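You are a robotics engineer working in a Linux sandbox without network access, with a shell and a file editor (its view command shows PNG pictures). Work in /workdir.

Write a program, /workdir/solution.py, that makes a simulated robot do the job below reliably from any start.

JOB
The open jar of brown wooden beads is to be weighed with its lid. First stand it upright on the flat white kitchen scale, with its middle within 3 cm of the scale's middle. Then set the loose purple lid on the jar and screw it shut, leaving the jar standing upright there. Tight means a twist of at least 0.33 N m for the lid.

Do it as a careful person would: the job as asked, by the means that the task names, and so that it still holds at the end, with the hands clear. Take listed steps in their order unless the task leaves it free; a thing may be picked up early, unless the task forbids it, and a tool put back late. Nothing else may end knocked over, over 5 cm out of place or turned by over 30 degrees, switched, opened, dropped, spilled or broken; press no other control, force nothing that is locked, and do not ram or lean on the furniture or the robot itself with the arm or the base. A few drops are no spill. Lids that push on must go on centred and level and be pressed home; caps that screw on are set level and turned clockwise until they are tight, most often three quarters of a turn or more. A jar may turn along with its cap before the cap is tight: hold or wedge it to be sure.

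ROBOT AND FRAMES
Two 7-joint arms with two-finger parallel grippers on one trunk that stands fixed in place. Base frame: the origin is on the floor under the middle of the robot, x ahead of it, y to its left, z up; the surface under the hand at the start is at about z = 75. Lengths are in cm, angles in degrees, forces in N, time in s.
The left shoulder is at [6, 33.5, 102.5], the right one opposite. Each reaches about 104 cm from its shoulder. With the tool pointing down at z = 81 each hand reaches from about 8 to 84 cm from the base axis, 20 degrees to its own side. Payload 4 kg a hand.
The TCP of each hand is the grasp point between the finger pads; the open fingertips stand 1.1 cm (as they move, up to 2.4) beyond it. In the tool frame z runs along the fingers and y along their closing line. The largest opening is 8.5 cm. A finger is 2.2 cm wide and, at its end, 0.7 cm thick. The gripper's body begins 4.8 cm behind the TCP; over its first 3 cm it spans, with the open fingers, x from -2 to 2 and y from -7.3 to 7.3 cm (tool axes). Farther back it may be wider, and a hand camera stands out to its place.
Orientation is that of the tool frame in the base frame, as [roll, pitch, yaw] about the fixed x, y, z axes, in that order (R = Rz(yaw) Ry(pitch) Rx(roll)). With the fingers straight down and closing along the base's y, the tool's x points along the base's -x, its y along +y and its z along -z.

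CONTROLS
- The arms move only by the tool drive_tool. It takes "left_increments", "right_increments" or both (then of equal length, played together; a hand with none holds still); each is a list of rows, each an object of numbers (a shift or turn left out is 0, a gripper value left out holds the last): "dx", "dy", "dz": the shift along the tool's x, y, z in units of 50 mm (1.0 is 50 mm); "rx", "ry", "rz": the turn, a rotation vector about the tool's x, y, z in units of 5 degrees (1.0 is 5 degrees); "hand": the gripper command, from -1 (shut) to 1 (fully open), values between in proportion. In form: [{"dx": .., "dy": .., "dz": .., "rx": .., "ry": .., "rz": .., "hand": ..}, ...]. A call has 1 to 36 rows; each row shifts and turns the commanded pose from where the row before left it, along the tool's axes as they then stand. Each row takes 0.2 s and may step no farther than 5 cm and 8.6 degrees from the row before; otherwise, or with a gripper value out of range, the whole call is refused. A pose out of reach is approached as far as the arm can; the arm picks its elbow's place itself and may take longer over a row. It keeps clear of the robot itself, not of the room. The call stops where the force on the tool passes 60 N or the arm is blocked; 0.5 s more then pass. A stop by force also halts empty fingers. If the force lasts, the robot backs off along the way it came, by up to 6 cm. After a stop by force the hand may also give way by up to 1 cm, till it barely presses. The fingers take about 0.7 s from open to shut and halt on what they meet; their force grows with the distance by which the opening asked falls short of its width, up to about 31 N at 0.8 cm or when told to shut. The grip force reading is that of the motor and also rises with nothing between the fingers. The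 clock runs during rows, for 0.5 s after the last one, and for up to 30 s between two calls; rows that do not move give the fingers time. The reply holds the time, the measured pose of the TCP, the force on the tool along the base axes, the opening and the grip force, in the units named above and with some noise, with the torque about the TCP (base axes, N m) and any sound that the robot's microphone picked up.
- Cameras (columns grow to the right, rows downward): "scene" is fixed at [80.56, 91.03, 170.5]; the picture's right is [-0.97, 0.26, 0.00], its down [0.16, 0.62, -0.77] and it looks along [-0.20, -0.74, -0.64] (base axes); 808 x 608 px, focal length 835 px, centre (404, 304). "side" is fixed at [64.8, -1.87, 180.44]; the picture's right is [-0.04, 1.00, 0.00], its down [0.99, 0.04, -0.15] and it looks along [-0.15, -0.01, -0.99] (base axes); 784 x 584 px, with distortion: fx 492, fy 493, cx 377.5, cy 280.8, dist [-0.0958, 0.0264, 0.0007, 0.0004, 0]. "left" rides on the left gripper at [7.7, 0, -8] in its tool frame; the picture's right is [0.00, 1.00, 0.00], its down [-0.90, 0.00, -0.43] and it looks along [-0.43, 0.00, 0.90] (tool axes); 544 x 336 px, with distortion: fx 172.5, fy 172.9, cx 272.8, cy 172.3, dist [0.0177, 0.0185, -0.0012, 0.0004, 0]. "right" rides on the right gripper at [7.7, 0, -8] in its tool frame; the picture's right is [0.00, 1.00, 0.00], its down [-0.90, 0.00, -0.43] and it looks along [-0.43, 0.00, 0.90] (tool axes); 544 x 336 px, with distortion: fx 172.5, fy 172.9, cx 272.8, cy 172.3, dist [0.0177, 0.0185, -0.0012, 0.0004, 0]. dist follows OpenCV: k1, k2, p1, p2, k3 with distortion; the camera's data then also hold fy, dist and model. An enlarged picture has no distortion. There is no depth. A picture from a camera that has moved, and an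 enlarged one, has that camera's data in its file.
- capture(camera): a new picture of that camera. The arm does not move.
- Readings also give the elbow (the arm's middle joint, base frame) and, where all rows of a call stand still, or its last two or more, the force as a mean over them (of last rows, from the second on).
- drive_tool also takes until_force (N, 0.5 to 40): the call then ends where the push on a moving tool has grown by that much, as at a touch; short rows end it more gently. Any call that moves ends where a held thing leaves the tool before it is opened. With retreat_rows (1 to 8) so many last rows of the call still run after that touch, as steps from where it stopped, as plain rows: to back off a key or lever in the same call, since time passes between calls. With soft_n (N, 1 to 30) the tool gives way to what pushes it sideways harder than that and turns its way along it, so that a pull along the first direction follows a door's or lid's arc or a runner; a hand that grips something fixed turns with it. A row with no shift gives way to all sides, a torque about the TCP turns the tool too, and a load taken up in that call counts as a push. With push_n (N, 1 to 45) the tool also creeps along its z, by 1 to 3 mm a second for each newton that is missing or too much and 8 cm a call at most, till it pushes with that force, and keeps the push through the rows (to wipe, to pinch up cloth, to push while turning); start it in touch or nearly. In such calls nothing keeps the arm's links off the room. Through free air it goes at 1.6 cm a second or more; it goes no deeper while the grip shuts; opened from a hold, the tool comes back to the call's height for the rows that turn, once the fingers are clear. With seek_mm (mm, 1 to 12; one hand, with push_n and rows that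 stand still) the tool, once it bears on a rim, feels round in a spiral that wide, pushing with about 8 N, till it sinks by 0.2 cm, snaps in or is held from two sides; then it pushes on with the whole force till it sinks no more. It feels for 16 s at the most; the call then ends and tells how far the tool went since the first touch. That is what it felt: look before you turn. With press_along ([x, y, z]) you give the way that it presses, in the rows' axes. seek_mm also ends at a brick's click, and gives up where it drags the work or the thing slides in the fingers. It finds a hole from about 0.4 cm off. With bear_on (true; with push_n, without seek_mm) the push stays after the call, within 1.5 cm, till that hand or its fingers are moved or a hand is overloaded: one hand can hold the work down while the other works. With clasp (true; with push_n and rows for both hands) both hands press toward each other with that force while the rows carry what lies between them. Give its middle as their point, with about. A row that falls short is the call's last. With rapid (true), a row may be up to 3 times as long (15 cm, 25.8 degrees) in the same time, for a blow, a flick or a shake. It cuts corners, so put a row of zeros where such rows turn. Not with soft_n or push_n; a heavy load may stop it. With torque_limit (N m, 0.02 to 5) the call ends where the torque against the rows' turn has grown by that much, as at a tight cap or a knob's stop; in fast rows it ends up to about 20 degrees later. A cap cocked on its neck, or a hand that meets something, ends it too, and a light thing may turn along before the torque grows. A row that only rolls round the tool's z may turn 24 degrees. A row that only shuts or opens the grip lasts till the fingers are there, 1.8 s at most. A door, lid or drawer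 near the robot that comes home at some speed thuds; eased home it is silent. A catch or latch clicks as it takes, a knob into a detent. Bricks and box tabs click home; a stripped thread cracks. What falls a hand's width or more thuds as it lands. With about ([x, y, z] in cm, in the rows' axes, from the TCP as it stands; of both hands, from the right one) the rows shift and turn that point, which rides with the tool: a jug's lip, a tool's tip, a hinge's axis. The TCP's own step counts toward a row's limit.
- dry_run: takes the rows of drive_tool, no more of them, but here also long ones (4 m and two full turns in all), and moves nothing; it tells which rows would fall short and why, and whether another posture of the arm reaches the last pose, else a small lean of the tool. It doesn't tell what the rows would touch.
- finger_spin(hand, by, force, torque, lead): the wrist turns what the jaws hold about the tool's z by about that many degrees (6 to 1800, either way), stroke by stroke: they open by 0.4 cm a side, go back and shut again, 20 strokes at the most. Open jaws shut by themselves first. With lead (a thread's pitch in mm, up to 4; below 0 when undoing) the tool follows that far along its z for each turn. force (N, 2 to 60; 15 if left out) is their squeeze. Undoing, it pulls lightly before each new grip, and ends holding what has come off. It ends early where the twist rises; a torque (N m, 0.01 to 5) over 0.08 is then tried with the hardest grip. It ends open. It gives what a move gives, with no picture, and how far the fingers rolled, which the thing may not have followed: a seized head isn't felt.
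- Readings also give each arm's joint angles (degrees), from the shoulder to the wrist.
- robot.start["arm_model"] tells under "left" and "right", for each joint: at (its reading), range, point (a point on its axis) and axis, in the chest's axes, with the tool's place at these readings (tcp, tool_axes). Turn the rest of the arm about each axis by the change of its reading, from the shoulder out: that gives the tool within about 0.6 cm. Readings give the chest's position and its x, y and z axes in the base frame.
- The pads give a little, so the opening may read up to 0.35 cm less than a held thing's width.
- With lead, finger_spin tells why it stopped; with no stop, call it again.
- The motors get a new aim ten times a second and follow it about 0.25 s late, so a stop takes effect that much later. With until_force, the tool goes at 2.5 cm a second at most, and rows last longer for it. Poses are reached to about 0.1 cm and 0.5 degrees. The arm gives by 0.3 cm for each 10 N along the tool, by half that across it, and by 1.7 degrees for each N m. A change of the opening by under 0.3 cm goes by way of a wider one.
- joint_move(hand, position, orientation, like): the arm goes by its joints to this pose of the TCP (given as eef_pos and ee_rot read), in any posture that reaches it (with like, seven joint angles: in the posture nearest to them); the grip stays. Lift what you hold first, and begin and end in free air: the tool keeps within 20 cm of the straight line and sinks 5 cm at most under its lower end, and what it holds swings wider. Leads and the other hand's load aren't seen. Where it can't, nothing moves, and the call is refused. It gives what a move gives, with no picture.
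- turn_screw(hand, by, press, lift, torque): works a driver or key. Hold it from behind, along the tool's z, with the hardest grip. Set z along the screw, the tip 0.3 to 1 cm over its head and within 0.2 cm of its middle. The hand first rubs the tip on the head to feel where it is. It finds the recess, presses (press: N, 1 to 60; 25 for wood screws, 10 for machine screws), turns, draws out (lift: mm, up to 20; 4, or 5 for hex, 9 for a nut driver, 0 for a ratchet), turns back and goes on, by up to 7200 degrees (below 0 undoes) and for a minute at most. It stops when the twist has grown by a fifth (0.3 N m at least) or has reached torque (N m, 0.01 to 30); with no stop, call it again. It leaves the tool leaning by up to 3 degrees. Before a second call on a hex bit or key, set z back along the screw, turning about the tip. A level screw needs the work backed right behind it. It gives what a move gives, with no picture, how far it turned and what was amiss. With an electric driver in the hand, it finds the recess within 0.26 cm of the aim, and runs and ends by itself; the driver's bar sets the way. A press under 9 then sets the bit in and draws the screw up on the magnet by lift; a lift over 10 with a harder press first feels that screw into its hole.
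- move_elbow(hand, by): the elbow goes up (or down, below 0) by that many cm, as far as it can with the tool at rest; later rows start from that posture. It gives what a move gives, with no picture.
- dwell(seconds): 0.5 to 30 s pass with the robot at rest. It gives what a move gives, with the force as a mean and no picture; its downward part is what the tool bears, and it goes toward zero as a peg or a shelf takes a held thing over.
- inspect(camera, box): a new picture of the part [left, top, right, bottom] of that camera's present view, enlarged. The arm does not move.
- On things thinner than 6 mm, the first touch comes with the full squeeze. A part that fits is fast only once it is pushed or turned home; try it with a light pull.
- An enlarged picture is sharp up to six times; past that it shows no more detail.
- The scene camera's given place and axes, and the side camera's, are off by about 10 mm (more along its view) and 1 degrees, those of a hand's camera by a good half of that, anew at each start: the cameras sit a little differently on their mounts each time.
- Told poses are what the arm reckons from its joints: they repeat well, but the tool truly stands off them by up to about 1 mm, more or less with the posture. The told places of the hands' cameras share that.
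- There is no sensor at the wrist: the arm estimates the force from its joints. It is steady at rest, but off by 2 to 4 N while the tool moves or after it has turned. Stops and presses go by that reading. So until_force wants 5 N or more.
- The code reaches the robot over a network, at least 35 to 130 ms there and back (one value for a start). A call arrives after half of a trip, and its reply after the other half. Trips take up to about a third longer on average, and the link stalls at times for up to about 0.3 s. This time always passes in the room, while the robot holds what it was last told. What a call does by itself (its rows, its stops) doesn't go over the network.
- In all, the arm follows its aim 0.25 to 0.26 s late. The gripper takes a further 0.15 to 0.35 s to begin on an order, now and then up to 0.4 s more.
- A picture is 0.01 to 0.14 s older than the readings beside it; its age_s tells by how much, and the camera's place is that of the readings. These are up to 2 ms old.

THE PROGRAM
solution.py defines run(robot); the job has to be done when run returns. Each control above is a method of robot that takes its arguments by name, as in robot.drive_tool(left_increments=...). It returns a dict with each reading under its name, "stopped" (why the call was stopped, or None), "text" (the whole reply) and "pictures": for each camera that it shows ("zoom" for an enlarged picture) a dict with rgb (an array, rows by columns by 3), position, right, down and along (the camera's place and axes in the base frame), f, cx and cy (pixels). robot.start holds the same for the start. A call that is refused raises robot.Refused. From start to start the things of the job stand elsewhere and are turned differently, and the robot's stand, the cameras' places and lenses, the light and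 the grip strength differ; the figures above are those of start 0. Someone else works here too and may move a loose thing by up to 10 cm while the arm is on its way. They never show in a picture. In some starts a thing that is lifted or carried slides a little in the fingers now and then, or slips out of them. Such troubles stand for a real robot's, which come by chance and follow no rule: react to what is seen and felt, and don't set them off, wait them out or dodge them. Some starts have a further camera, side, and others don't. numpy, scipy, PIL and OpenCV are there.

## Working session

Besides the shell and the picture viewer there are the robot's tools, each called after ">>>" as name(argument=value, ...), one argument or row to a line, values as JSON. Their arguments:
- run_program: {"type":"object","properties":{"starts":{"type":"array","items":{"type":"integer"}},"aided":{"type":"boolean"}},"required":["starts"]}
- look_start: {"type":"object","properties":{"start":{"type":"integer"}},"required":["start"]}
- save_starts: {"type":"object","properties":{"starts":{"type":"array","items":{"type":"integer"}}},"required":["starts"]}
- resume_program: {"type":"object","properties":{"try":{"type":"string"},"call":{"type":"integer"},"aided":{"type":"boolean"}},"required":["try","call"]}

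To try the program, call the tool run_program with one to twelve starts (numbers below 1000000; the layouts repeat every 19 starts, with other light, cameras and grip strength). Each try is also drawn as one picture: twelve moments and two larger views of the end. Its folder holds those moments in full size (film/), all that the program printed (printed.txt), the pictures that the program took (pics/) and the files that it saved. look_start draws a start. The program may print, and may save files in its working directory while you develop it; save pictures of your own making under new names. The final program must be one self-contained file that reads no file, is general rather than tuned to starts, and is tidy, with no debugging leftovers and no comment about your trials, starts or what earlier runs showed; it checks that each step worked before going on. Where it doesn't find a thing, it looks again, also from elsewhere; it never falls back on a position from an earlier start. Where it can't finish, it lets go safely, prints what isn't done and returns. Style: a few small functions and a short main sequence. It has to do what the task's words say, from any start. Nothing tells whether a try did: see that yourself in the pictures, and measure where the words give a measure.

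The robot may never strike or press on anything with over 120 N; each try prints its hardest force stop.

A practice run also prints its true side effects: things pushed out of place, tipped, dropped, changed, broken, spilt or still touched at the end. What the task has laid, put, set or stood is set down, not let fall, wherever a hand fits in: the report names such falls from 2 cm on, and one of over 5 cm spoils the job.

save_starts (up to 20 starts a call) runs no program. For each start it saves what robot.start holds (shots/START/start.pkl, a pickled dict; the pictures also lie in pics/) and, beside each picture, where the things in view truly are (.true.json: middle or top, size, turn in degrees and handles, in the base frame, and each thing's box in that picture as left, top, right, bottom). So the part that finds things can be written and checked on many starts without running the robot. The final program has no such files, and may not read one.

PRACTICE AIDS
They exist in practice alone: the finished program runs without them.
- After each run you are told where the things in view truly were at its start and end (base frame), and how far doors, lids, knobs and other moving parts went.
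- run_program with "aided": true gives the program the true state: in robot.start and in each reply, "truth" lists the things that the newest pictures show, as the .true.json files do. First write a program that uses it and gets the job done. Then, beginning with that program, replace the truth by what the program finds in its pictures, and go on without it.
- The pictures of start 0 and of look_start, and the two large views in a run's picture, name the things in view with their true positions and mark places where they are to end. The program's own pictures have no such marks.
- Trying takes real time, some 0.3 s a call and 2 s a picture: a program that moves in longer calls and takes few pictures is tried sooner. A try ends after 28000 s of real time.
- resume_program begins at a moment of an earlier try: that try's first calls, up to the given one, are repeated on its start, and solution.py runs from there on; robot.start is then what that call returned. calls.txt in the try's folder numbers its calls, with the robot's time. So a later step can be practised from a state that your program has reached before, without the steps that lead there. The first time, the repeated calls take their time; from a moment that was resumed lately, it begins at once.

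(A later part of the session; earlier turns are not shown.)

View /workdir/runs/029_start109/film.png

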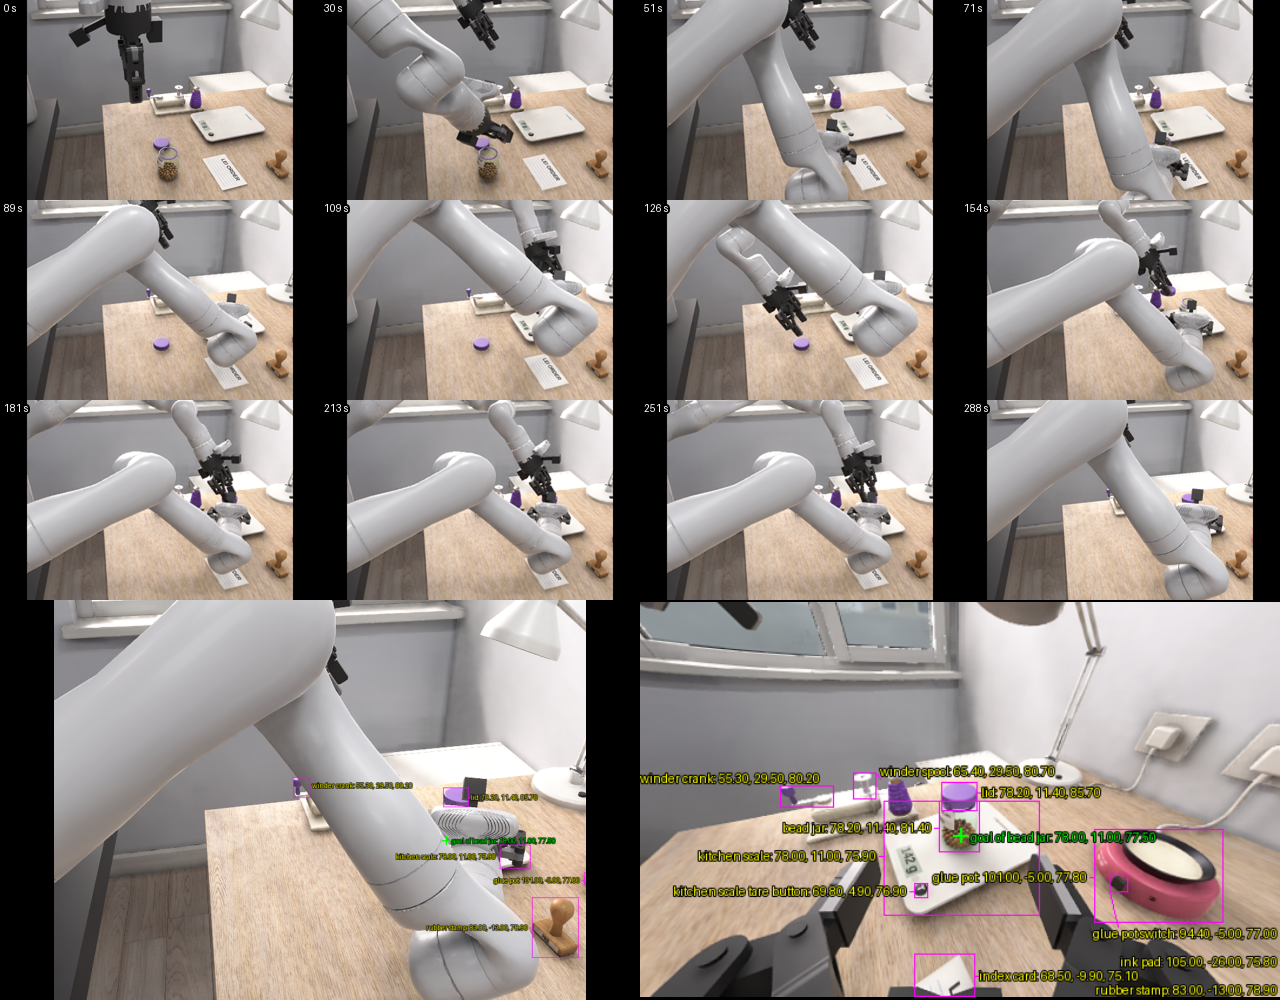

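View /workdir/runs/029_start107/film.png

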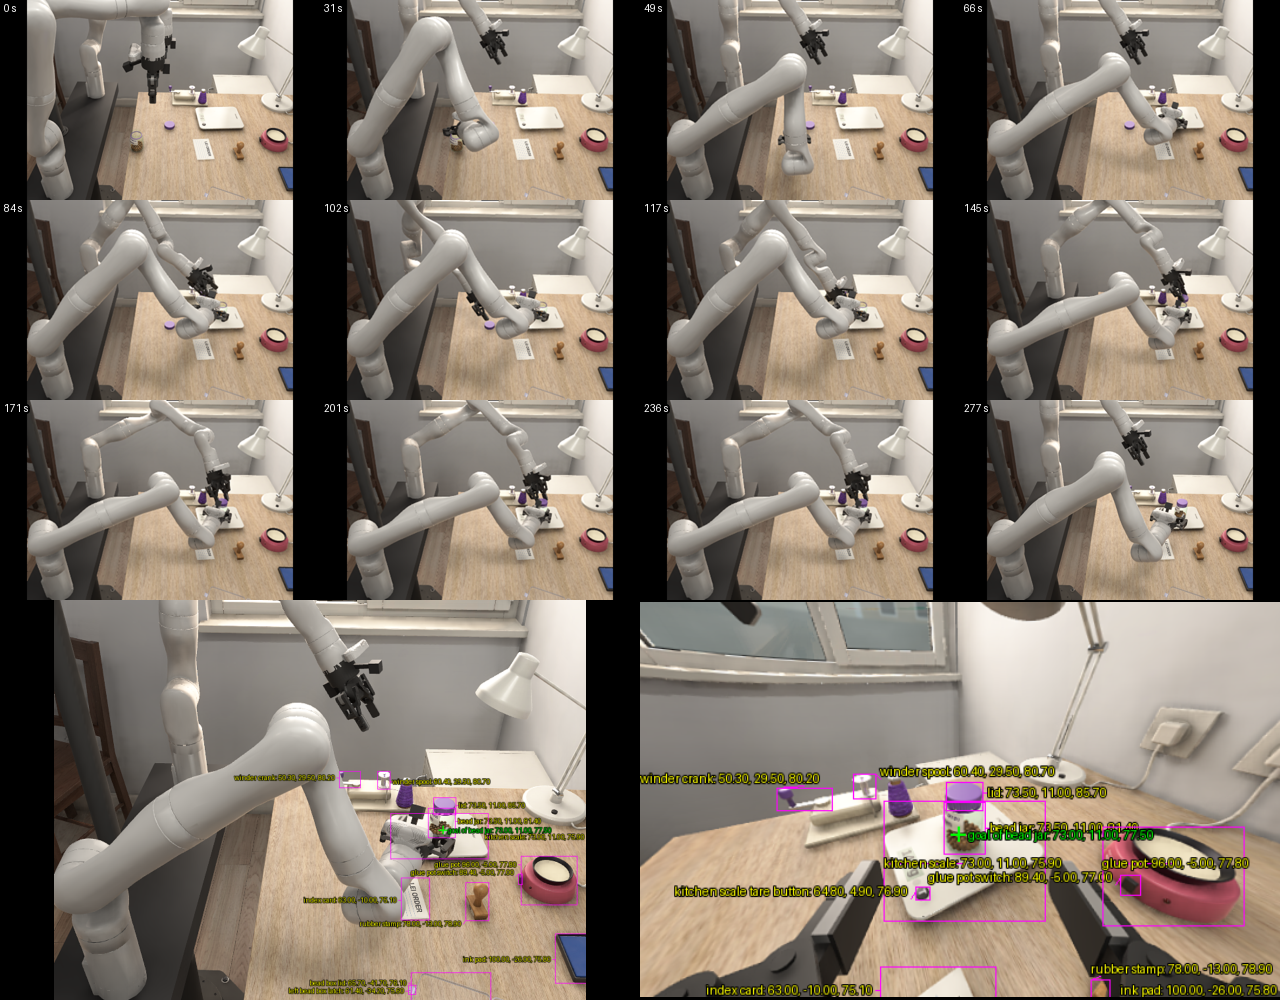

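```bash
cd /workdir; sed -n 320,522p solution.py
```

```text
        stretches = np.linalg.norm(wrists - SHOULDERS[self.side], axis=1)
        least, most = STRETCHES[self.side]
        found = [azimuth for azimuth, stretch in zip(azimuths, stretches) if least < stretch < most]
        if not found:
            raise Setback(f'the place is out of the {self.side} hand\'s reach')
        return found

    def calibrate(self, jar, views):
        """Measure how the camera sits on its mount from views of the standing jar; gives the ring as each sees it."""
        sightings = []
        for azimuth, lean, back, up in views:
            self.move(jar - back * heading(azimuth) + up * UP, hand_axes(azimuth, lean))
            seen = self.camera.look(JAR, jar)
            if not seen:
                raise Setback('the jar is not where it was')
            sightings.append((seen.picture, (seen.centre - seen.picture.position) @ seen.picture.frame))

        def misfit(unknown):
            pictures = [(remounted(picture, unknown[:6]), local) for picture, local in sightings]
            gaps = [picture.position + picture.frame @ local - unknown[6:] for picture, local in pictures]
            return np.r_[np.ravel(gaps), 0.1 * unknown[:3], 5 * unknown[3:6]]

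        solved = least_squares(misfit, np.r_[np.zeros(6), jar])
        if np.abs(solved.fun[:-6]).max() > 0.3 or np.linalg.norm(solved.x[:3]) > 2.0:
            raise Setback('the views of the jar do not agree')
        self.camera.error = self.camera.error + solved.x[:6]
        return solved.x[6:] + solved.fun[:-6].reshape(-1, 3)

    def held(self, seen):
        """A thing's place and axis in the tool frame; a tilt within the noise of the fit counts as none."""
        return Grip((seen.centre - self.position) @ self.axes, (seen.axis if tilt(seen.axis) > 6 else UP) @ self.axes)

    def place_of(self, grip):
        return self.position + self.axes @ grip.centre


def upright_pose(grip, centre, axes):
    """The pose nearest to axes that holds the gripped thing upright at centre."""
    axes = Rotation.from_rotvec(np.cross(axes @ grip.axis, UP)).as_matrix() @ axes
    return centre - axes @ grip.centre, axes


class Cell:
    """The two hands, all cameras, and what is known of the things."""

    def __init__(self, robot):
        self.left, self.right = Hand(robot, 'left'), Hand(robot, 'right')
        self.fixed = [Camera(robot, name) for name in ('side', 'scene') if name in robot.start['pictures']]
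        self.jar = self.lid = self.lid_rest = self.scale = self.parallax = None
        self.jar_stands, self.turned, self.lid_tight = False, 0.0, False

    def views(self, hand):
        """Pictures to search in: the hand's own, the other cameras', then the left hand's from elsewhere."""
        other = self.left if hand is self.right else self.right
        for camera in (hand.camera, other.camera, *self.fixed):
            yield camera, camera.capture()
        for lookout in LOOKOUTS:
            self.left.swing(lookout, hand_axes(LID_AZIMUTH, LID_LEAN))
            yield self.left.camera, self.left.camera.capture()

    def find(self, hand, shape):
        """The centre of the jar's ring or of the lid, wherever on the table or the scale it stands."""
        for camera, picture in self.views(hand):
            for guess in spot_round(picture, shape, TABLE_Z + SCALE_THICK / 2 + shape.top, BENCH, 3):
                seen = camera.look(shape, guess)
                if seen and seen.quality > 0.7:
                    return seen.centre
        raise Setback(f'the {shape.name} is nowhere to be seen')

    def find_scale(self):
        """See where the scale is now; a partly hidden one counts if it has not moved."""
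        if self.scale:
            scale = spot_scale(self.left.camera.capture(), around(self.scale.centre, 26))
            if scale.score > 0.62 or (scale.score > 0.4 and apart(scale.centre, self.scale.centre) < 1.5):
                self.scale = scale
                return scale.centre
        for _, picture in self.views(self.left):
            scale = spot_scale(picture, BENCH)
            if scale.score > 0.62:
                self.scale = scale
                return scale.centre
        raise Setback('the scale is nowhere to be seen')

    def watch_scale(self):
        self.left.swing(self.scale.centre + [-19, 9, 28], hand_axes(LID_AZIMUTH, LID_LEAN))
        return self.find_scale()

    def close_in(self, hand, shape, centre, path):
        """Follow the poses path(centre) to a thing, looking at each; back out and aim anew if it has moved."""
        for _ in range(4):
            passed = []
            for stage in range(len(path(centre))):
                passed.append(path(centre)[stage])
                hand.move(*passed[-1], wary=stage > 0)
                seen = hand.camera.look(shape, centre)
                if not seen or apart(seen.centre, centre) > (1.2 if stage else 3.0):
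                    break
                centre = seen.centre
            else:
                return seen
            print(f'The {shape.name} is not where it was; looking again.')
            for pose in passed[-2::-1]:
                hand.move(*pose)
            centre = self.find(hand, shape)
        raise Setback(f'the {shape.name} could not be approached')


# ---------------------------------------------------------------- the jar

def jar_azimuth(right, jar, lean):
    """The azimuth nearest to the usual one from which the right hand can take the jar."""
    return right.workable(jar - 3 * UP, lean, [*range(JAR_AZIMUTH, 130, 5), 60, 55, 50])[0]


def jar_path(cell, jar, lean, height):
    """Poses from above and behind the jar to a grip at that height on its side."""
    azimuth = jar_azimuth(cell.right, jar, lean)
    axes = hand_axes(azimuth, lean)
    grasp = at_height(jar, TABLE_Z + SCALE_THICK * (off_scale(cell.scale, jar) < 0) + height) - 0.7 * axes[:, 2]
    return [(grasp - 12 * heading(azimuth) + 12 * UP, axes), (grasp - 7 * axes[:, 2], axes), (grasp, axes)]


def shut_on_jar(right, camera, shape, centre):
    """Shut the right hand on the jar, and see where its ring or lid then is."""
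    right.grip(0)
    seen = camera.look(shape, centre)
    if not seen or not 5.5 < right.width < 6.4:
        raise Setback('the jar is not in the hand')
    return seen


def grasp_jar(cell, lean, height):
    right = cell.right
    seen = cell.close_in(right, JAR, cell.jar, lambda centre: jar_path(cell, centre, lean, height))
    return shut_on_jar(right, right.camera, JAR, seen.centre)


def carry_jar(right, grip, goal, on_table):
    """Carry the jar upright to goal in short legs, regaining the height first if it slides in the fingers."""
    for _ in range(40):
        place = right.place_of(grip)
        if np.linalg.norm(goal - place) < 0.5:
            return grip
        way = goal - place if goal[2] - place[2] < 0.4 else (goal[2] - place[2]) * UP
        stop = place + way / np.ceil(np.linalg.norm(way) / 4)
        axes = hand_axes(jar_azimuth(right, stop, CARRY_LEAN), CARRY_LEAN)
        right.move(*upright_pose(grip, stop, axes), step=1.2, within=1.0)
        seen = right.camera.look(JAR, stop, sinks=(0, 1.5, 3), free_tilt=True)
        if not seen or right.width < 4.0:
            raise Setback('the jar slipped out of the fingers')
        grip = right.held(seen)
        if seen.centre[2] < on_table + 0.6:
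            right.move(*upright_pose(grip, at_height(seen.centre, on_table + 0.8), right.axes), step=0.5, within=1.0)
            raise Setback('the jar slid down onto the table')
    raise Setback('the jar keeps sliding in the fingers')


def survey_jar(cell):
    """Bring the right hand round to the jar, and measure its camera there."""
    right = cell.right
    azimuths = right.workable(cell.jar + 10 * UP, 40, range(50, 125, 5))
    first, last = azimuths[0], min(azimuths[-1], azimuths[0] + 45)
    right.swing(cell.jar - 4 * heading(last) + 20 * UP, hand_axes(last, 40))
    views = ((last, 40, 4, 18), (last, 40, 2, 8), (first, 40, 2, 8), (jar_azimuth(right, cell.jar, 55), 55, 6, 8))
    cell.jar = right.calibrate(cell.jar, views).mean(0)


def move_jar(cell):
    """Carry the jar low over the table, and in along the fingers' way, to the scale's middle; set it down there."""
    right = cell.right
    if not right.camera.error.any():
        survey_jar(cell)
    seen = grasp_jar(cell, CARRY_LEAN, CARRY_HEIGHT)
    on_table = seen.centre[2] - SCALE_THICK * (off_scale(cell.scale, seen.centre) < 0)
    height = on_table + SCALE_THICK + 1.0
    grip = carry_jar(right, right.held(seen), at_height(seen.centre, height), on_table)
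    for _ in range(6):
        middle, jar = cell.find_scale(), right.place_of(grip)
        seen = cell.left.camera.look(JAR, jar) if apart(jar, middle) < 19 else None
        way = at_height(middle - (seen.centre if seen else jar), 0)
        if np.linalg.norm(way) < 0.7:
            break
        if np.linalg.norm(way) > 19:
            way -= 16 * heading(JAR_AZIMUTH)
        grip = carry_jar(right, grip, at_height(jar + way, height), on_table)
    if not right.lower(2.2):
        raise Setback('the jar did not come to rest on the scale')
    cell.jar = right.place_of(grip)
    release_jar(right)


def release_jar(right):
    right.grip(OPEN)
    right.move(right.position - 8 * right.axes[:, 2], step=1.5)
    right.move(right.position - 10 * heading(right.azimuth) + 9 * UP)


def stand_jar(cell):
    """Stand the jar in the middle of the scale, and check that with the left hand's measured camera."""
    left = cell.left
    cell.jar = cell.find(cell.right, JAR)
    if cell.lid is None:
        cell.lid = cell.lid_rest = cell.find(left, LID)
```

>>> run_program(
  starts=[112,113,114,115,116,117,118],
)

```text
start 112: the program ran to its end; ended at 277 s after 212 calls; force stops 0; side effects: none; picture: runs/030_start112/film.png
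truly, at the start (base frame, cm): bead jar middle [56.7, -16.8, 79.6], turned -121.0 degrees; kitchen scale middle [78.0, 16.0, 75.9], turned -86.0 degrees; winder crank middle [55.3, 34.5, 80.2], turned to 0.0 degrees (shut 0.0, open 360.0); lid middle [53.0, 10.0, 75.7], turned -90.0 degrees; winder spool middle [65.4, 34.5, 80.7], turned to 0.0 degrees (shut 0.0, open 360.0); kitchen scale tare button middle [69.8, 9.9, 76.9], slid to -0.0 (shut 0.0, open 0.2); index card middle [68.0, -5.0, 75.1], turned -85.0 degrees
truly, at the end (base frame, cm): bead jar middle [78.0, 16.1, 81.4], turned -130.0 degrees; kitchen scale middle [78.0, 16.0, 75.9], turned -86.0 degrees; index card middle [68.0, -5.0, 75.1], turned -85.0 degrees; kitchen scale tare button middle [69.8, 9.9, 76.9], slid to -0.0 (shut 0.0, open 0.2); lid middle [78.0, 16.1, 85.7], turned 0.0 degrees; rubber stamp middle [83.0, -8.0, 78.9], turned -82.0 degrees; winder spool middle [65.4, 34.5, 80.7], turned to 0.0 degrees (shut 0.0, open 360.0); winder crank middle [55.3, 34.5, 80.2], turned to 0.0 degrees (shut 0.0, open 360.0); glue pot switch middle [94.4, 0.0, 77.0], turned to 12.0 degrees (shut 12.0, open -12.0); left bead box latch middle [66.4, -29.2, 75.6], turned to 70.0 degrees (shut 0.0, open 70.0); glue pot middle [101.0, 0.0, 77.8], turned -90.0 degrees; bead box lid middle [70.7, -36.7, 76.1], turned to 184.0 degrees (shut 0.0, open 184.0); right bead box latch middle [62.2, -38.4, 75.6], turned to 70.0 degrees (shut 0.0, open 70.0); ink pad middle [105.0, -21.0, 75.8], turned -90.0 degrees
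truly, parts that move: winder crank turns from 0 (shut) to 360 (open) degrees: 0 at the start, 0 to 0 on the way, 0 at the end; winder spool turns from 0 (shut) to 360 (open) degrees: 0 at the start, 0 to 0 on the way, 0 at the end; kitchen scale tare button slides from 0 (shut) to 2 (open) mm: -0 at the start, -0 to -0 on the way, -0 at the end; left bead box latch turns from 0 (shut) to 70 (open) degrees: 70 at the start, 70 to 70 on the way, 70 at the end; right bead box latch turns from 0 (shut) to 70 (open) degrees: 70 at the start, 70 to 70 on the way, 70 at the end; bead box lid turns from 0 (shut) to 184 (open) degrees: 184 at the start, 184 to 184 on the way, 184 at the end; glue pot switch turns from 12 (shut) to -12 (open) degrees: 12 at the start, 12 to 12 on the way, 12 at the end; desk lamp switch slides from 0 (shut) to 2 (open) mm: -0 at the start, -0 to -0 on the way, -0 at the end
Setback: the jar slid down onto the table.
The jar stands 0.3 cm from the middle of the scale.
The lid stopped after 274 degrees, at 0.94 N m.
Done: the shut jar stands 0.2 cm from the middle of the scale.

start 113: the program ran to its end; ended at 266 s after 191 calls; force stops 0; side effects: none; picture: runs/030_start113/film.png
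truly, at the start (base frame, cm): bead jar middle [56.9, -3.9, 79.6], turned -31.0 degrees; kitchen scale middle [83.0, 11.0, 75.9], turned -86.0 degrees; winder crank middle [60.3, 29.5, 80.2], turned to 0.0 degrees (shut 0.0, open 360.0); lid middle [58.0, 5.0, 75.7], turned -90.0 degrees; left bead box latch middle [71.4, -34.2, 75.6], turned to 70.0 degrees (shut 0.0, open 70.0); winder spool middle [70.4, 29.5, 80.7], turned to 0.0 degrees (shut 0.0, open 360.0); index card middle [73.0, -10.0, 75.1], turned -85.0 degrees; bead box lid middle [75.7, -41.7, 76.1], turned to 184.0 degrees (shut 0.0, open 184.0)
truly, at the end (base frame, cm): bead jar middle [82.9, 11.0, 81.4], turned -33.0 degrees; kitchen scale middle [83.0, 11.0, 75.9], turned -86.0 degrees; index card middle [73.0, -10.0, 75.1], turned -85.0 degrees; kitchen scale tare button middle [74.8, 4.9, 76.9], slid to -0.0 (shut 0.0, open 0.2); lid middle [82.9, 11.0, 85.7], turned 0.0 degrees; rubber stamp middle [88.0, -13.0, 78.9], turned -82.0 degrees; winder crank middle [60.3, 29.5, 80.2], turned to 0.0 degrees (shut 0.0, open 360.0); winder spool middle [70.4, 29.5, 80.7], turned to 0.0 degrees (shut 0.0, open 360.0); glue pot switch middle [99.4, -5.0, 77.0], turned to 12.0 degrees (shut 12.0, open -12.0); left bead box latch middle [71.4, -34.2, 75.6], turned to 70.0 degrees (shut 0.0, open 70.0); glue pot middle [106.0, -5.0, 77.8], turned -90.0 degrees; bead box lid middle [75.7, -41.7, 76.1], turned to 184.0 degrees (shut 0.0, open 184.0); ink pad middle [110.0, -26.0, 75.8], turned -90.0 degrees; elastic cord hank middle [95.2, -42.1, 75.5], turned -90.0 degrees
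truly, parts that move: winder crank turns from 0 (shut) to 360 (open) degrees: 0 at the start, 0 to 0 on the way, 0 at the end; left bead box latch turns from 0 (shut) to 70 (open) degrees: 70 at the start, 70 to 70 on the way, 70 at the end; winder spool turns from 0 (shut) to 360 (open) degrees: 0 at the start, 0 to 0 on the way, 0 at the end; bead box lid turns from 0 (shut) to 184 (open) degrees: 184 at the start, 184 to 184 on the way, 184 at the end; kitchen scale tare button slides from 0 (shut) to 2 (open) mm: -0 at the start, -0 to -0 on the way, -0 at the end; right bead box latch turns from 0 (shut) to 70 (open) degrees: 70 at the start, 70 to 70 on the way, 70 at the end; glue pot switch turns from 12 (shut) to -12 (open) degrees: 12 at the start, 12 to 12 on the way, 12 at the end; desk lamp switch slides from 0 (shut) to 2 (open) mm: -0 at the start, -0 to -0 on the way, -0 at the end
The jar stands 0.2 cm from the middle of the scale.
The lid stopped after 275 degrees, at 0.88 N m.
Done: the shut jar stands 0.2 cm from the middle of the scale.

start 114: the program ran to its end; ended at 266 s after 203 calls; force stops 0; side effects: none; picture: runs/030_start114/film.png
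truly, at the start (base frame, cm): bead jar middle [42.9, -4.8, 79.6], turned 62.0 degrees; kitchen scale middle [83.0, 6.0, 75.9], turned -86.0 degrees; winder crank middle [60.3, 24.5, 80.2], turned to 0.0 degrees (shut 0.0, open 360.0); winder spool middle [70.4, 24.5, 80.7], turned to 0.0 degrees (shut 0.0, open 360.0); lid middle [58.0, 0.0, 75.7], turned -90.0 degrees
truly, at the end (base frame, cm): bead jar middle [83.4, 5.9, 81.4], turned 41.0 degrees; kitchen scale middle [83.0, 6.0, 75.9], turned -86.0 degrees; index card middle [73.0, -15.0, 75.1], turned -85.0 degrees; kitchen scale tare button middle [74.8, -0.1, 76.9], slid to -0.0 (shut 0.0, open 0.2); lid middle [83.4, 5.9, 85.7], turned 0.0 degrees; rubber stamp middle [88.0, -18.0, 78.9], turned -82.0 degrees; winder crank middle [60.3, 24.5, 80.2], turned to 0.0 degrees (shut 0.0, open 360.0); winder spool middle [70.4, 24.5, 80.7], turned to 0.0 degrees (shut 0.0, open 360.0); glue pot switch middle [99.4, -10.0, 77.0], turned to 12.0 degrees (shut 12.0, open -12.0); left bead box latch middle [71.4, -39.2, 75.6], turned to 70.0 degrees (shut 0.0, open 70.0); glue pot middle [106.0, -10.0, 77.8], turned -90.0 degrees; bead box lid middle [75.7, -46.7, 76.1], turned to 184.0 degrees (shut 0.0, open 184.0); ink pad middle [110.0, -31.0, 75.8], turned -90.0 degrees; right bead box latch middle [67.2, -48.4, 75.6], turned to 70.0 degrees (shut 0.0, open 70.0); elastic cord hank middle [95.2, -47.1, 75.5], turned -90.0 degrees
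truly, parts that move: winder crank turns from 0 (shut) to 360 (open) degrees: 0 at the start, 0 to 0 on the way, 0 at the end; winder spool turns from 0 (shut) to 360 (open) degrees: 0 at the start, 0 to 0 on the way, 0 at the end; kitchen scale tare button slides from 0 (shut) to 2 (open) mm: -0 at the start, -0 to -0 on the way, -0 at the end; left bead box latch turns from 0 (shut) to 70 (open) degrees: 70 at the start, 70 to 70 on the way, 70 at the end; right bead box latch turns from 0 (shut) to 70 (open) degrees: 70 at the start, 70 to 70 on the way, 70 at the end; glue pot switch turns from 12 (shut) to -12 (open) degrees: 12 at the start, 12 to 12 on the way, 12 at the end; bead box lid turns from 0 (shut) to 184 (open) degrees: 184 at the start, 184 to 184 on the way, 184 at the end; desk lamp switch slides from 0 (shut) to 2 (open) mm: -0 at the start, -0 to -0 on the way, -0 at the end
The jar stands 0.3 cm from the middle of the scale.
The lid stopped after 275 degrees, at 0.71 N m.
Done: the shut jar stands 0.4 cm from the middle of the scale.

start 115: the program ran to its end; ended at 257 s after 201 calls; force stops 0; side effects: none; picture: runs/030_start115/film.png
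truly, at the start (base frame, cm): bead jar middle [60.5, -21.2, 79.6], turned -60.0 degrees; kitchen scale middle [83.0, 16.0, 75.9], turned -86.0 degrees; lid middle [58.0, 10.0, 75.7], turned -90.0 degrees; left bead box latch middle [71.4, -29.2, 75.6], turned to 70.0 degrees (shut 0.0, open 70.0); right bead box latch middle [67.2, -38.4, 75.6], turned to 70.0 degrees (shut 0.0, open 70.0); winder crank middle [60.3, 34.5, 80.2], turned to 0.0 degrees (shut 0.0, open 360.0); bead box lid middle [75.7, -36.7, 76.1], turned to 184.0 degrees (shut 0.0, open 184.0); kitchen scale tare button middle [74.8, 9.9, 76.9], slid to -0.0 (shut 0.0, open 0.2); index card middle [73.0, -5.0, 75.1], turned -85.0 degrees; winder spool middle [70.4, 34.5, 80.7], turned to 0.0 degrees (shut 0.0, open 360.0)
truly, at the end (base frame, cm): bead jar middle [83.1, 15.9, 81.4], turned -70.0 degrees; kitchen scale middle [83.0, 16.0, 75.9], turned -86.0 degrees; index card middle [73.0, -5.0, 75.1], turned -85.0 degrees; kitchen scale tare button middle [74.8, 9.9, 76.9], slid to -0.0 (shut 0.0, open 0.2); lid middle [83.1, 15.9, 85.7], turned -10.0 degrees; rubber stamp middle [88.0, -8.0, 78.9], turned -82.0 degrees; winder spool middle [70.4, 34.5, 80.7], turned to 0.0 degrees (shut 0.0, open 360.0); winder crank middle [60.3, 34.5, 80.2], turned to 0.0 degrees (shut 0.0, open 360.0); glue pot switch middle [99.4, 0.0, 77.0], turned to 12.0 degrees (shut 12.0, open -12.0); left bead box latch middle [71.4, -29.2, 75.6], turned to 70.0 degrees (shut 0.0, open 70.0); glue pot middle [106.0, 0.0, 77.8], turned -90.0 degrees; bead box lid middle [75.7, -36.7, 76.1], turned to 184.0 degrees (shut 0.0, open 184.0); right bead box latch middle [67.2, -38.4, 75.6], turned to 70.0 degrees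 (shut 0.0, open 70.0); ink pad middle [110.0, -21.0, 75.8], turned -90.0 degrees; elastic cord hank middle [95.2, -37.1, 75.5], turned -90.0 degrees
truly, parts that move: left bead box latch turns from 0 (shut) to 70 (open) degrees: 70 at the start, 70 to 70 on the way, 70 at the end; right bead box latch turns from 0 (shut) to 70 (open) degrees: 70 at the start, 70 to 70 on the way, 70 at the end; winder crank turns from 0 (shut) to 360 (open) degrees: 0 at the start, 0 to 0 on the way, 0 at the end; bead box lid turns from 0 (shut) to 184 (open) degrees: 184 at the start, 184 to 184 on the way, 184 at the end; kitchen scale tare button slides from 0 (shut) to 2 (open) mm: -0 at the start, -0 to -0 on the way, -0 at the end; winder spool turns from 0 (shut) to 360 (open) degrees: 0 at the start, 0 to 0 on the way, 0 at the end; glue pot switch turns from 12 (shut) to -12 (open) degrees: 12 at the start, 12 to 12 on the way, 12 at the end; desk lamp switch slides from 0 (shut) to 2 (open) mm: -0 at the start, -0 to -0 on the way, -0 at the end
The jar stands 0.2 cm from the middle of the scale.
The lid stopped after 284 degrees, at 0.76 N m.
Done: the shut jar stands 0.1 cm from the middle of the scale.

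start 116: the program ran to its end; ended at 262 s after 202 calls; force stops 0; side effects: none; picture: runs/030_start116/film.png
truly, at the start (base frame, cm): bead jar middle [55.6, -28.4, 79.6], turned 152.0 degrees; kitchen scale middle [70.6, 9.4, 75.9], turned 167.0 degrees; lid middle [53.0, 5.0, 75.7], turned -90.0 degrees; winder crank middle [55.3, 29.5, 80.2], turned to 0.0 degrees (shut 0.0, open 360.0); right bead box latch middle [62.2, -43.4, 75.6], turned to 70.0 degrees (shut 0.0, open 70.0); left bead box latch middle [66.4, -34.2, 75.6], turned to 70.0 degrees (shut 0.0, open 70.0); kitchen scale tare button middle [67.1, 19.0, 76.9], slid to -0.0 (shut 0.0, open 0.2); winder spool middle [65.4, 29.5, 80.7], turned to 0.0 degrees (shut 0.0, open 360.0); bead box lid middle [70.7, -41.7, 76.1], turned to 184.0 degrees (shut 0.0, open 184.0)
truly, at the end (base frame, cm): bead jar middle [70.6, 9.4, 81.4], turned 148.0 degrees; kitchen scale middle [70.6, 9.4, 75.9], turned 167.0 degrees; index card middle [68.0, -10.0, 75.1], turned -85.0 degrees; lid middle [70.6, 9.4, 85.7], turned -5.0 degrees; rubber stamp middle [83.0, -13.0, 78.9], turned -82.0 degrees; winder crank middle [55.3, 29.5, 80.2], turned to 0.0 degrees (shut 0.0, open 360.0); winder spool middle [65.4, 29.5, 80.7], turned to 0.0 degrees (shut 0.0, open 360.0); kitchen scale tare button middle [67.1, 19.0, 76.9], slid to -0.0 (shut 0.0, open 0.2); left bead box latch middle [66.4, -34.2, 75.6], turned to 70.0 degrees (shut 0.0, open 70.0); glue pot switch middle [94.4, -5.0, 77.0], turned to 12.0 degrees (shut 12.0, open -12.0); bead box lid middle [70.7, -41.7, 76.1], turned to 184.0 degrees (shut 0.0, open 184.0); right bead box latch middle [62.2, -43.4, 75.6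], turned to 70.0 degrees (shut 0.0, open 70.0); glue pot middle [101.0, -5.0, 77.8], turned -90.0 degrees
truly, parts that move: winder crank turns from 0 (shut) to 360 (open) degrees: 0 at the start, 0 to 0 on the way, 0 at the end; right bead box latch turns from 0 (shut) to 70 (open) degrees: 70 at the start, 70 to 70 on the way, 70 at the end; left bead box latch turns from 0 (shut) to 70 (open) degrees: 70 at the start, 70 to 70 on the way, 70 at the end; kitchen scale tare button slides from 0 (shut) to 2 (open) mm: -0 at the start, -0 to -0 on the way, -0 at the end; winder spool turns from 0 (shut) to 360 (open) degrees: 0 at the start, 0 to 0 on the way, 0 at the end; bead box lid turns from 0 (shut) to 184 (open) degrees: 184 at the start, 184 to 184 on the way, 184 at the end; glue pot switch turns from 12 (shut) to -12 (open) degrees: 12 at the start, 12 to 12 on the way, 12 at the end; desk lamp switch slides from 0 (shut) to 2 (open) mm: -0 at the start, -0 to -0 on the way, -0 at the end
The jar stands 0.1 cm from the middle of the scale.
The lid did not go over the neck; aiming again.
The lid stopped after 271 degrees, at 0.65 N m.
Done: the shut jar stands 0.2 cm from the middle of the scale.

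start 117: the program ran to its end; ended at 257 s after 192 calls; force stops 0; side effects: none; picture: runs/030_start117/film.png
truly, at the start (base frame, cm): bead jar middle [52.8, -38.4, 79.6], turned 43.0 degrees; kitchen scale middle [73.0, 6.0, 75.9], turned -86.0 degrees; right bead box latch middle [57.2, -48.4, 75.6], turned to 70.0 degrees (shut 0.0, open 70.0); left bead box latch middle [61.4, -39.2, 75.6], turned to 70.0 degrees (shut 0.0, open 70.0); lid middle [48.0, 0.0, 75.7], turned -90.0 degrees; bead box lid middle [65.7, -46.7, 76.1], turned to 184.0 degrees (shut 0.0, open 184.0); winder crank middle [50.3, 24.5, 80.2], turned to 0.0 degrees (shut 0.0, open 360.0); kitchen scale tare button middle [64.8, -0.1, 76.9], slid to -0.0 (shut 0.0, open 0.2)
truly, at the end (base frame, cm): bead jar middle [73.1, 6.4, 81.4], turned 49.0 degrees; kitchen scale middle [73.0, 6.0, 75.9], turned -86.0 degrees; index card middle [63.0, -15.0, 75.1], turned -85.0 degrees; kitchen scale tare button middle [64.8, -0.1, 76.9], slid to -0.0 (shut 0.0, open 0.2); lid middle [73.1, 6.4, 85.7], turned -4.0 degrees; rubber stamp middle [78.0, -18.0, 78.9], turned -82.0 degrees; winder crank middle [50.3, 24.5, 80.2], turned to 0.0 degrees (shut 0.0, open 360.0); winder spool middle [60.4, 24.5, 80.7], turned to 0.0 degrees (shut 0.0, open 360.0); glue pot switch middle [89.4, -10.0, 77.0], turned to 12.0 degrees (shut 12.0, open -12.0); left bead box latch middle [61.4, -39.2, 75.6], turned to 70.0 degrees (shut 0.0, open 70.0); glue pot middle [96.0, -10.0, 77.8], turned -90.0 degrees; bead box lid middle [65.7, -46.7, 76.1], turned to 184.0 degrees (shut 0.0, open 184.0); ink pad middle [100.0, -31.0, 75.8], turned -90.0 degrees; right bead box latch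 middle [57.2, -48.4, 75.6], turned to 70.0 degrees (shut 0.0, open 70.0)
truly, parts that move: right bead box latch turns from 0 (shut) to 70 (open) degrees: 70 at the start, 70 to 70 on the way, 70 at the end; left bead box latch turns from 0 (shut) to 70 (open) degrees: 70 at the start, 70 to 70 on the way, 70 at the end; bead box lid turns from 0 (shut) to 184 (open) degrees: 184 at the start, 184 to 184 on the way, 184 at the end; winder crank turns from 0 (shut) to 360 (open) degrees: 0 at the start, 0 to 0 on the way, 0 at the end; kitchen scale tare button slides from 0 (shut) to 2 (open) mm: -0 at the start, -0 to -0 on the way, -0 at the end; winder spool turns from 0 (shut) to 360 (open) degrees: 0 at the start, 0 to 0 on the way, 0 at the end; glue pot switch turns from 12 (shut) to -12 (open) degrees: 12 at the start, 12 to 12 on the way, 12 at the end; desk lamp switch slides from 0 (shut) to 2 (open) mm: -0 at the start, -0 to -0 on the way, -0 at the end
The jar stands 0.2 cm from the middle of the scale.
The lid stopped after 274 degrees, at 0.87 N m.
Done: the shut jar stands 0.2 cm from the middle of the scale.

start 118: the program ran to its end; ended at 249 s after 199 calls; force stops 0; side effects: none; picture: runs/030_start118/film.png
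truly, at the start (base frame, cm): bead jar middle [51.6, -23.0, 79.6], turned 111.0 degrees; kitchen scale middle [83.0, 16.0, 75.9], turned -86.0 degrees; lid middle [58.0, 10.0, 75.7], turned -90.0 degrees; winder crank middle [60.3, 34.5, 80.2], turned to 0.0 degrees (shut 0.0, open 360.0); left bead box latch middle [71.4, -29.2, 75.6], turned to 70.0 degrees (shut 0.0, open 70.0); right bead box latch middle [67.2, -38.4, 75.6], turned to 70.0 degrees (shut 0.0, open 70.0); bead box lid middle [75.7, -36.7, 76.1], turned to 184.0 degrees (shut 0.0, open 184.0); winder spool middle [70.4, 34.5, 80.7], turned to 0.0 degrees (shut 0.0, open 360.0); kitchen scale tare button middle [74.8, 9.9, 76.9], slid to -0.0 (shut 0.0, open 0.2); index card middle [73.0, -5.0, 75.1], turned -85.0 degrees
truly, at the end (base frame, cm): bead jar middle [83.2, 16.2, 81.4], turned 110.0 degrees; kitchen scale middle [83.0, 16.0, 75.9], turned -86.0 degrees; index card middle [73.0, -5.0, 75.1], turned -85.0 degrees; kitchen scale tare button middle [74.8, 9.9, 76.9], slid to -0.0 (shut 0.0, open 0.2); lid middle [83.2, 16.2, 85.7], turned -5.0 degrees; rubber stamp middle [88.0, -8.0, 78.9], turned -82.0 degrees; winder spool middle [70.4, 34.5, 80.7], turned to 0.0 degrees (shut 0.0, open 360.0); winder crank middle [60.3, 34.5, 80.2], turned to 0.0 degrees (shut 0.0, open 360.0); glue pot switch middle [99.4, 0.0, 77.0], turned to 12.0 degrees (shut 12.0, open -12.0); left bead box latch middle [71.4, -29.2, 75.6], turned to 70.0 degrees (shut 0.0, open 70.0); glue pot middle [106.0, 0.0, 77.8], turned -90.0 degrees; bead box lid middle [75.7, -36.7, 76.1], turned to 184.0 degrees (shut 0.0, open 184.0); right bead box latch middle [67.2, -38.4, 75.6], turned to 70.0 degrees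 (shut 0.0, open 70.0); ink pad middle [110.0, -21.0, 75.8], turned -90.0 degrees; elastic cord hank middle [95.2, -37.1, 75.5], turned -90.0 degrees
truly, parts that move: winder crank turns from 0 (shut) to 360 (open) degrees: 0 at the start, 0 to 0 on the way, 0 at the end; left bead box latch turns from 0 (shut) to 70 (open) degrees: 70 at the start, 70 to 70 on the way, 70 at the end; right bead box latch turns from 0 (shut) to 70 (open) degrees: 70 at the start, 70 to 70 on the way, 70 at the end; bead box lid turns from 0 (shut) to 184 (open) degrees: 184 at the start, 184 to 184 on the way, 184 at the end; winder spool turns from 0 (shut) to 360 (open) degrees: 0 at the start, 0 to 0 on the way, 0 at the end; kitchen scale tare button slides from 0 (shut) to 2 (open) mm: -0 at the start, -0 to -0 on the way, -0 at the end; glue pot switch turns from 12 (shut) to -12 (open) degrees: 12 at the start, 12 to 12 on the way, 12 at the end; desk lamp switch slides from 0 (shut) to 2 (open) mm: -0 at the start, -0 to -0 on the way, -0 at the end
The jar stands 0.3 cm from the middle of the scale.
The lid stopped after 270 degrees, at 0.70 N m.
Done: the shut jar stands 0.2 cm from the middle of the scale.
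```

View /workdir/runs/030_start112/film.png

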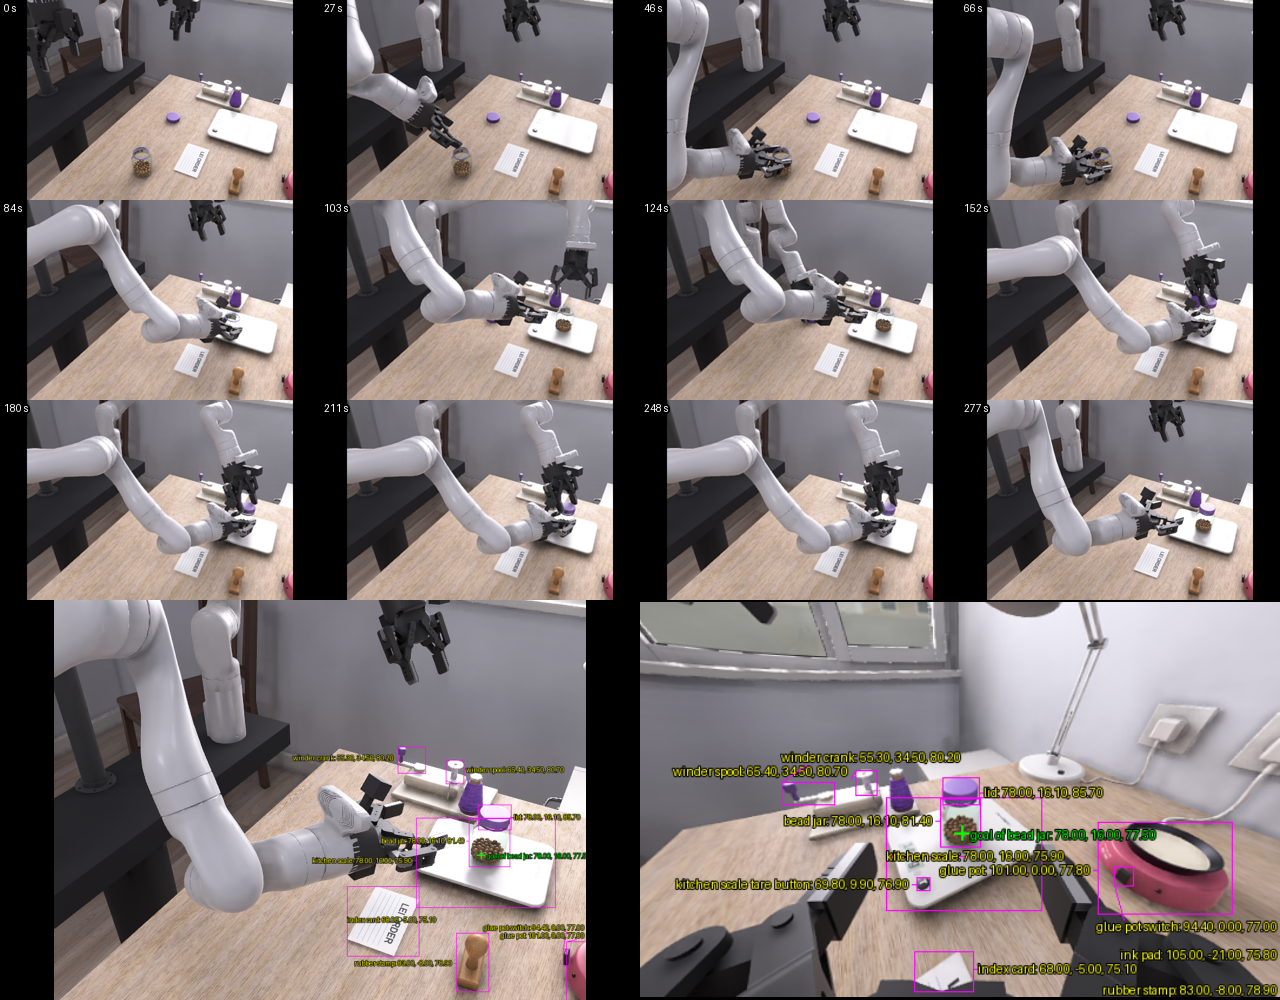

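View /workdir/runs/030_start116/film.png

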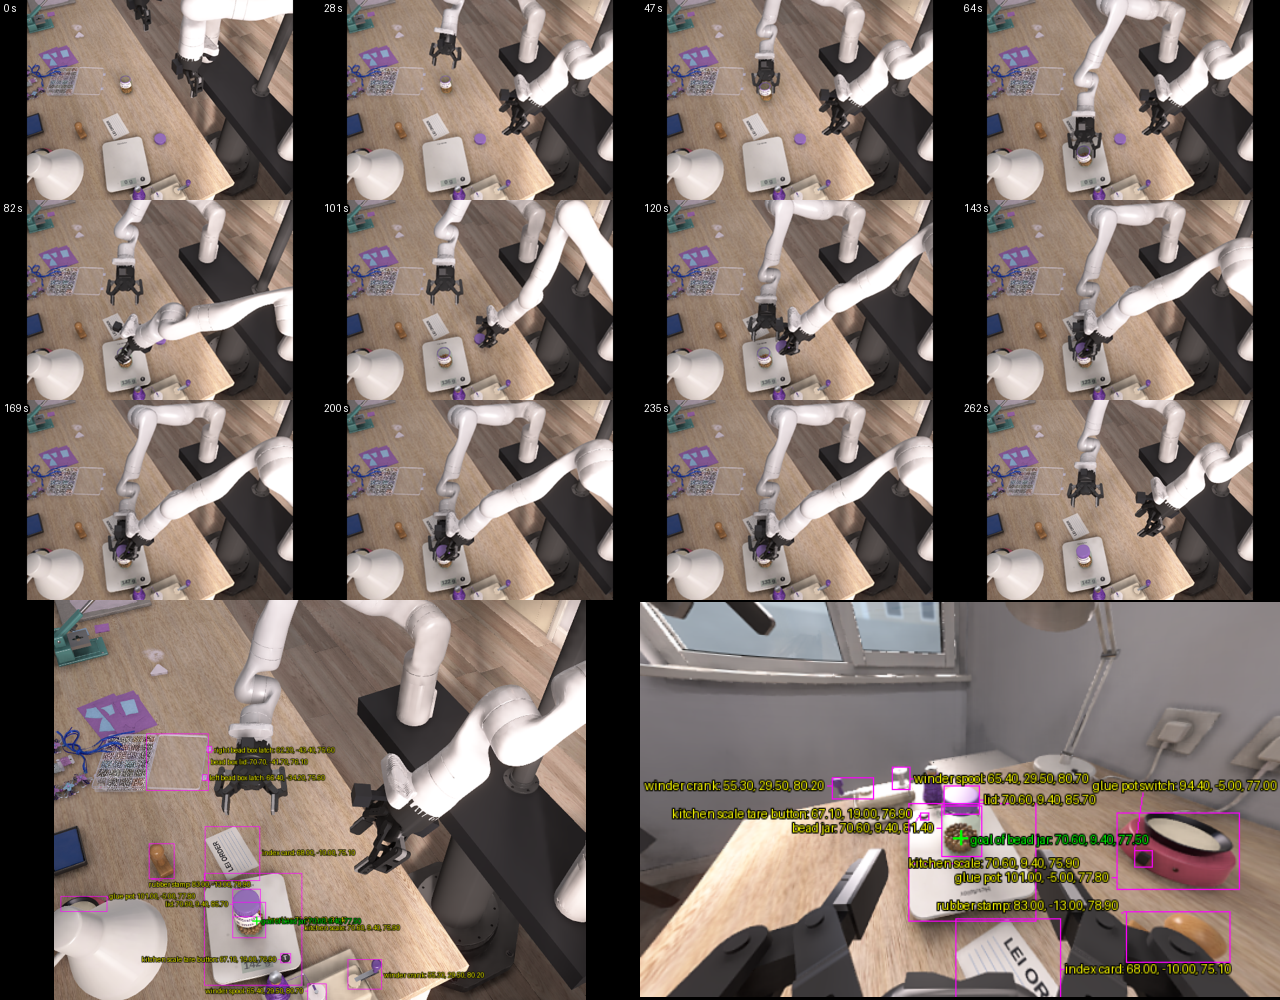

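```bash
cd /workdir; grep -nE "open\(|truth|pickle|DEBUG|imwrite|imread|np\.(load|save)|import os" solution.py; echo "grep rc=$?"; for d in runs/029_start1* runs/030_start1*; do echo "$d: thud/crack=$(grep -ciE 'thud|crack' $d/calls.txt) | $(grep -E 'Setback|aiming|Not done' $d/printed.txt | tr '\n' ' ')"; done; head -5 runs/030_start112/calls.txt
```

```text
grep rc=1
runs/029_start100: thud/crack=0 | 
runs/029_start101: thud/crack=0 | 
runs/029_start102: thud/crack=0 | 
runs/029_start103: thud/crack=0 | 
runs/029_start104: thud/crack=0 | 
runs/029_start105: thud/crack=0 | 
runs/029_start106: thud/crack=0 | 
runs/029_start107: thud/crack=0 | The lid did not go over the neck; aiming again. 
runs/029_start108: thud/crack=0 | 
runs/029_start109: thud/crack=0 | Setback: the jar slid down onto the table. 
runs/029_start110: thud/crack=0 | 
runs/029_start111: thud/crack=0 | 
runs/030_start112: thud/crack=0 | Setback: the jar slid down onto the table. 
runs/030_start113: thud/crack=0 | 
runs/030_start114: thud/crack=0 | 
runs/030_start115: thud/crack=0 | 
runs/030_start116: thud/crack=0 | The lid did not go over the neck; aiming again. 
runs/030_start117: thud/crack=0 | 
runs/030_start118: thud/crack=0 | 
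1 0.1 s capture
2 0.3 s inspect
3 0.5 s capture
4 0.6 s inspect
5 0.8 s inspect
```

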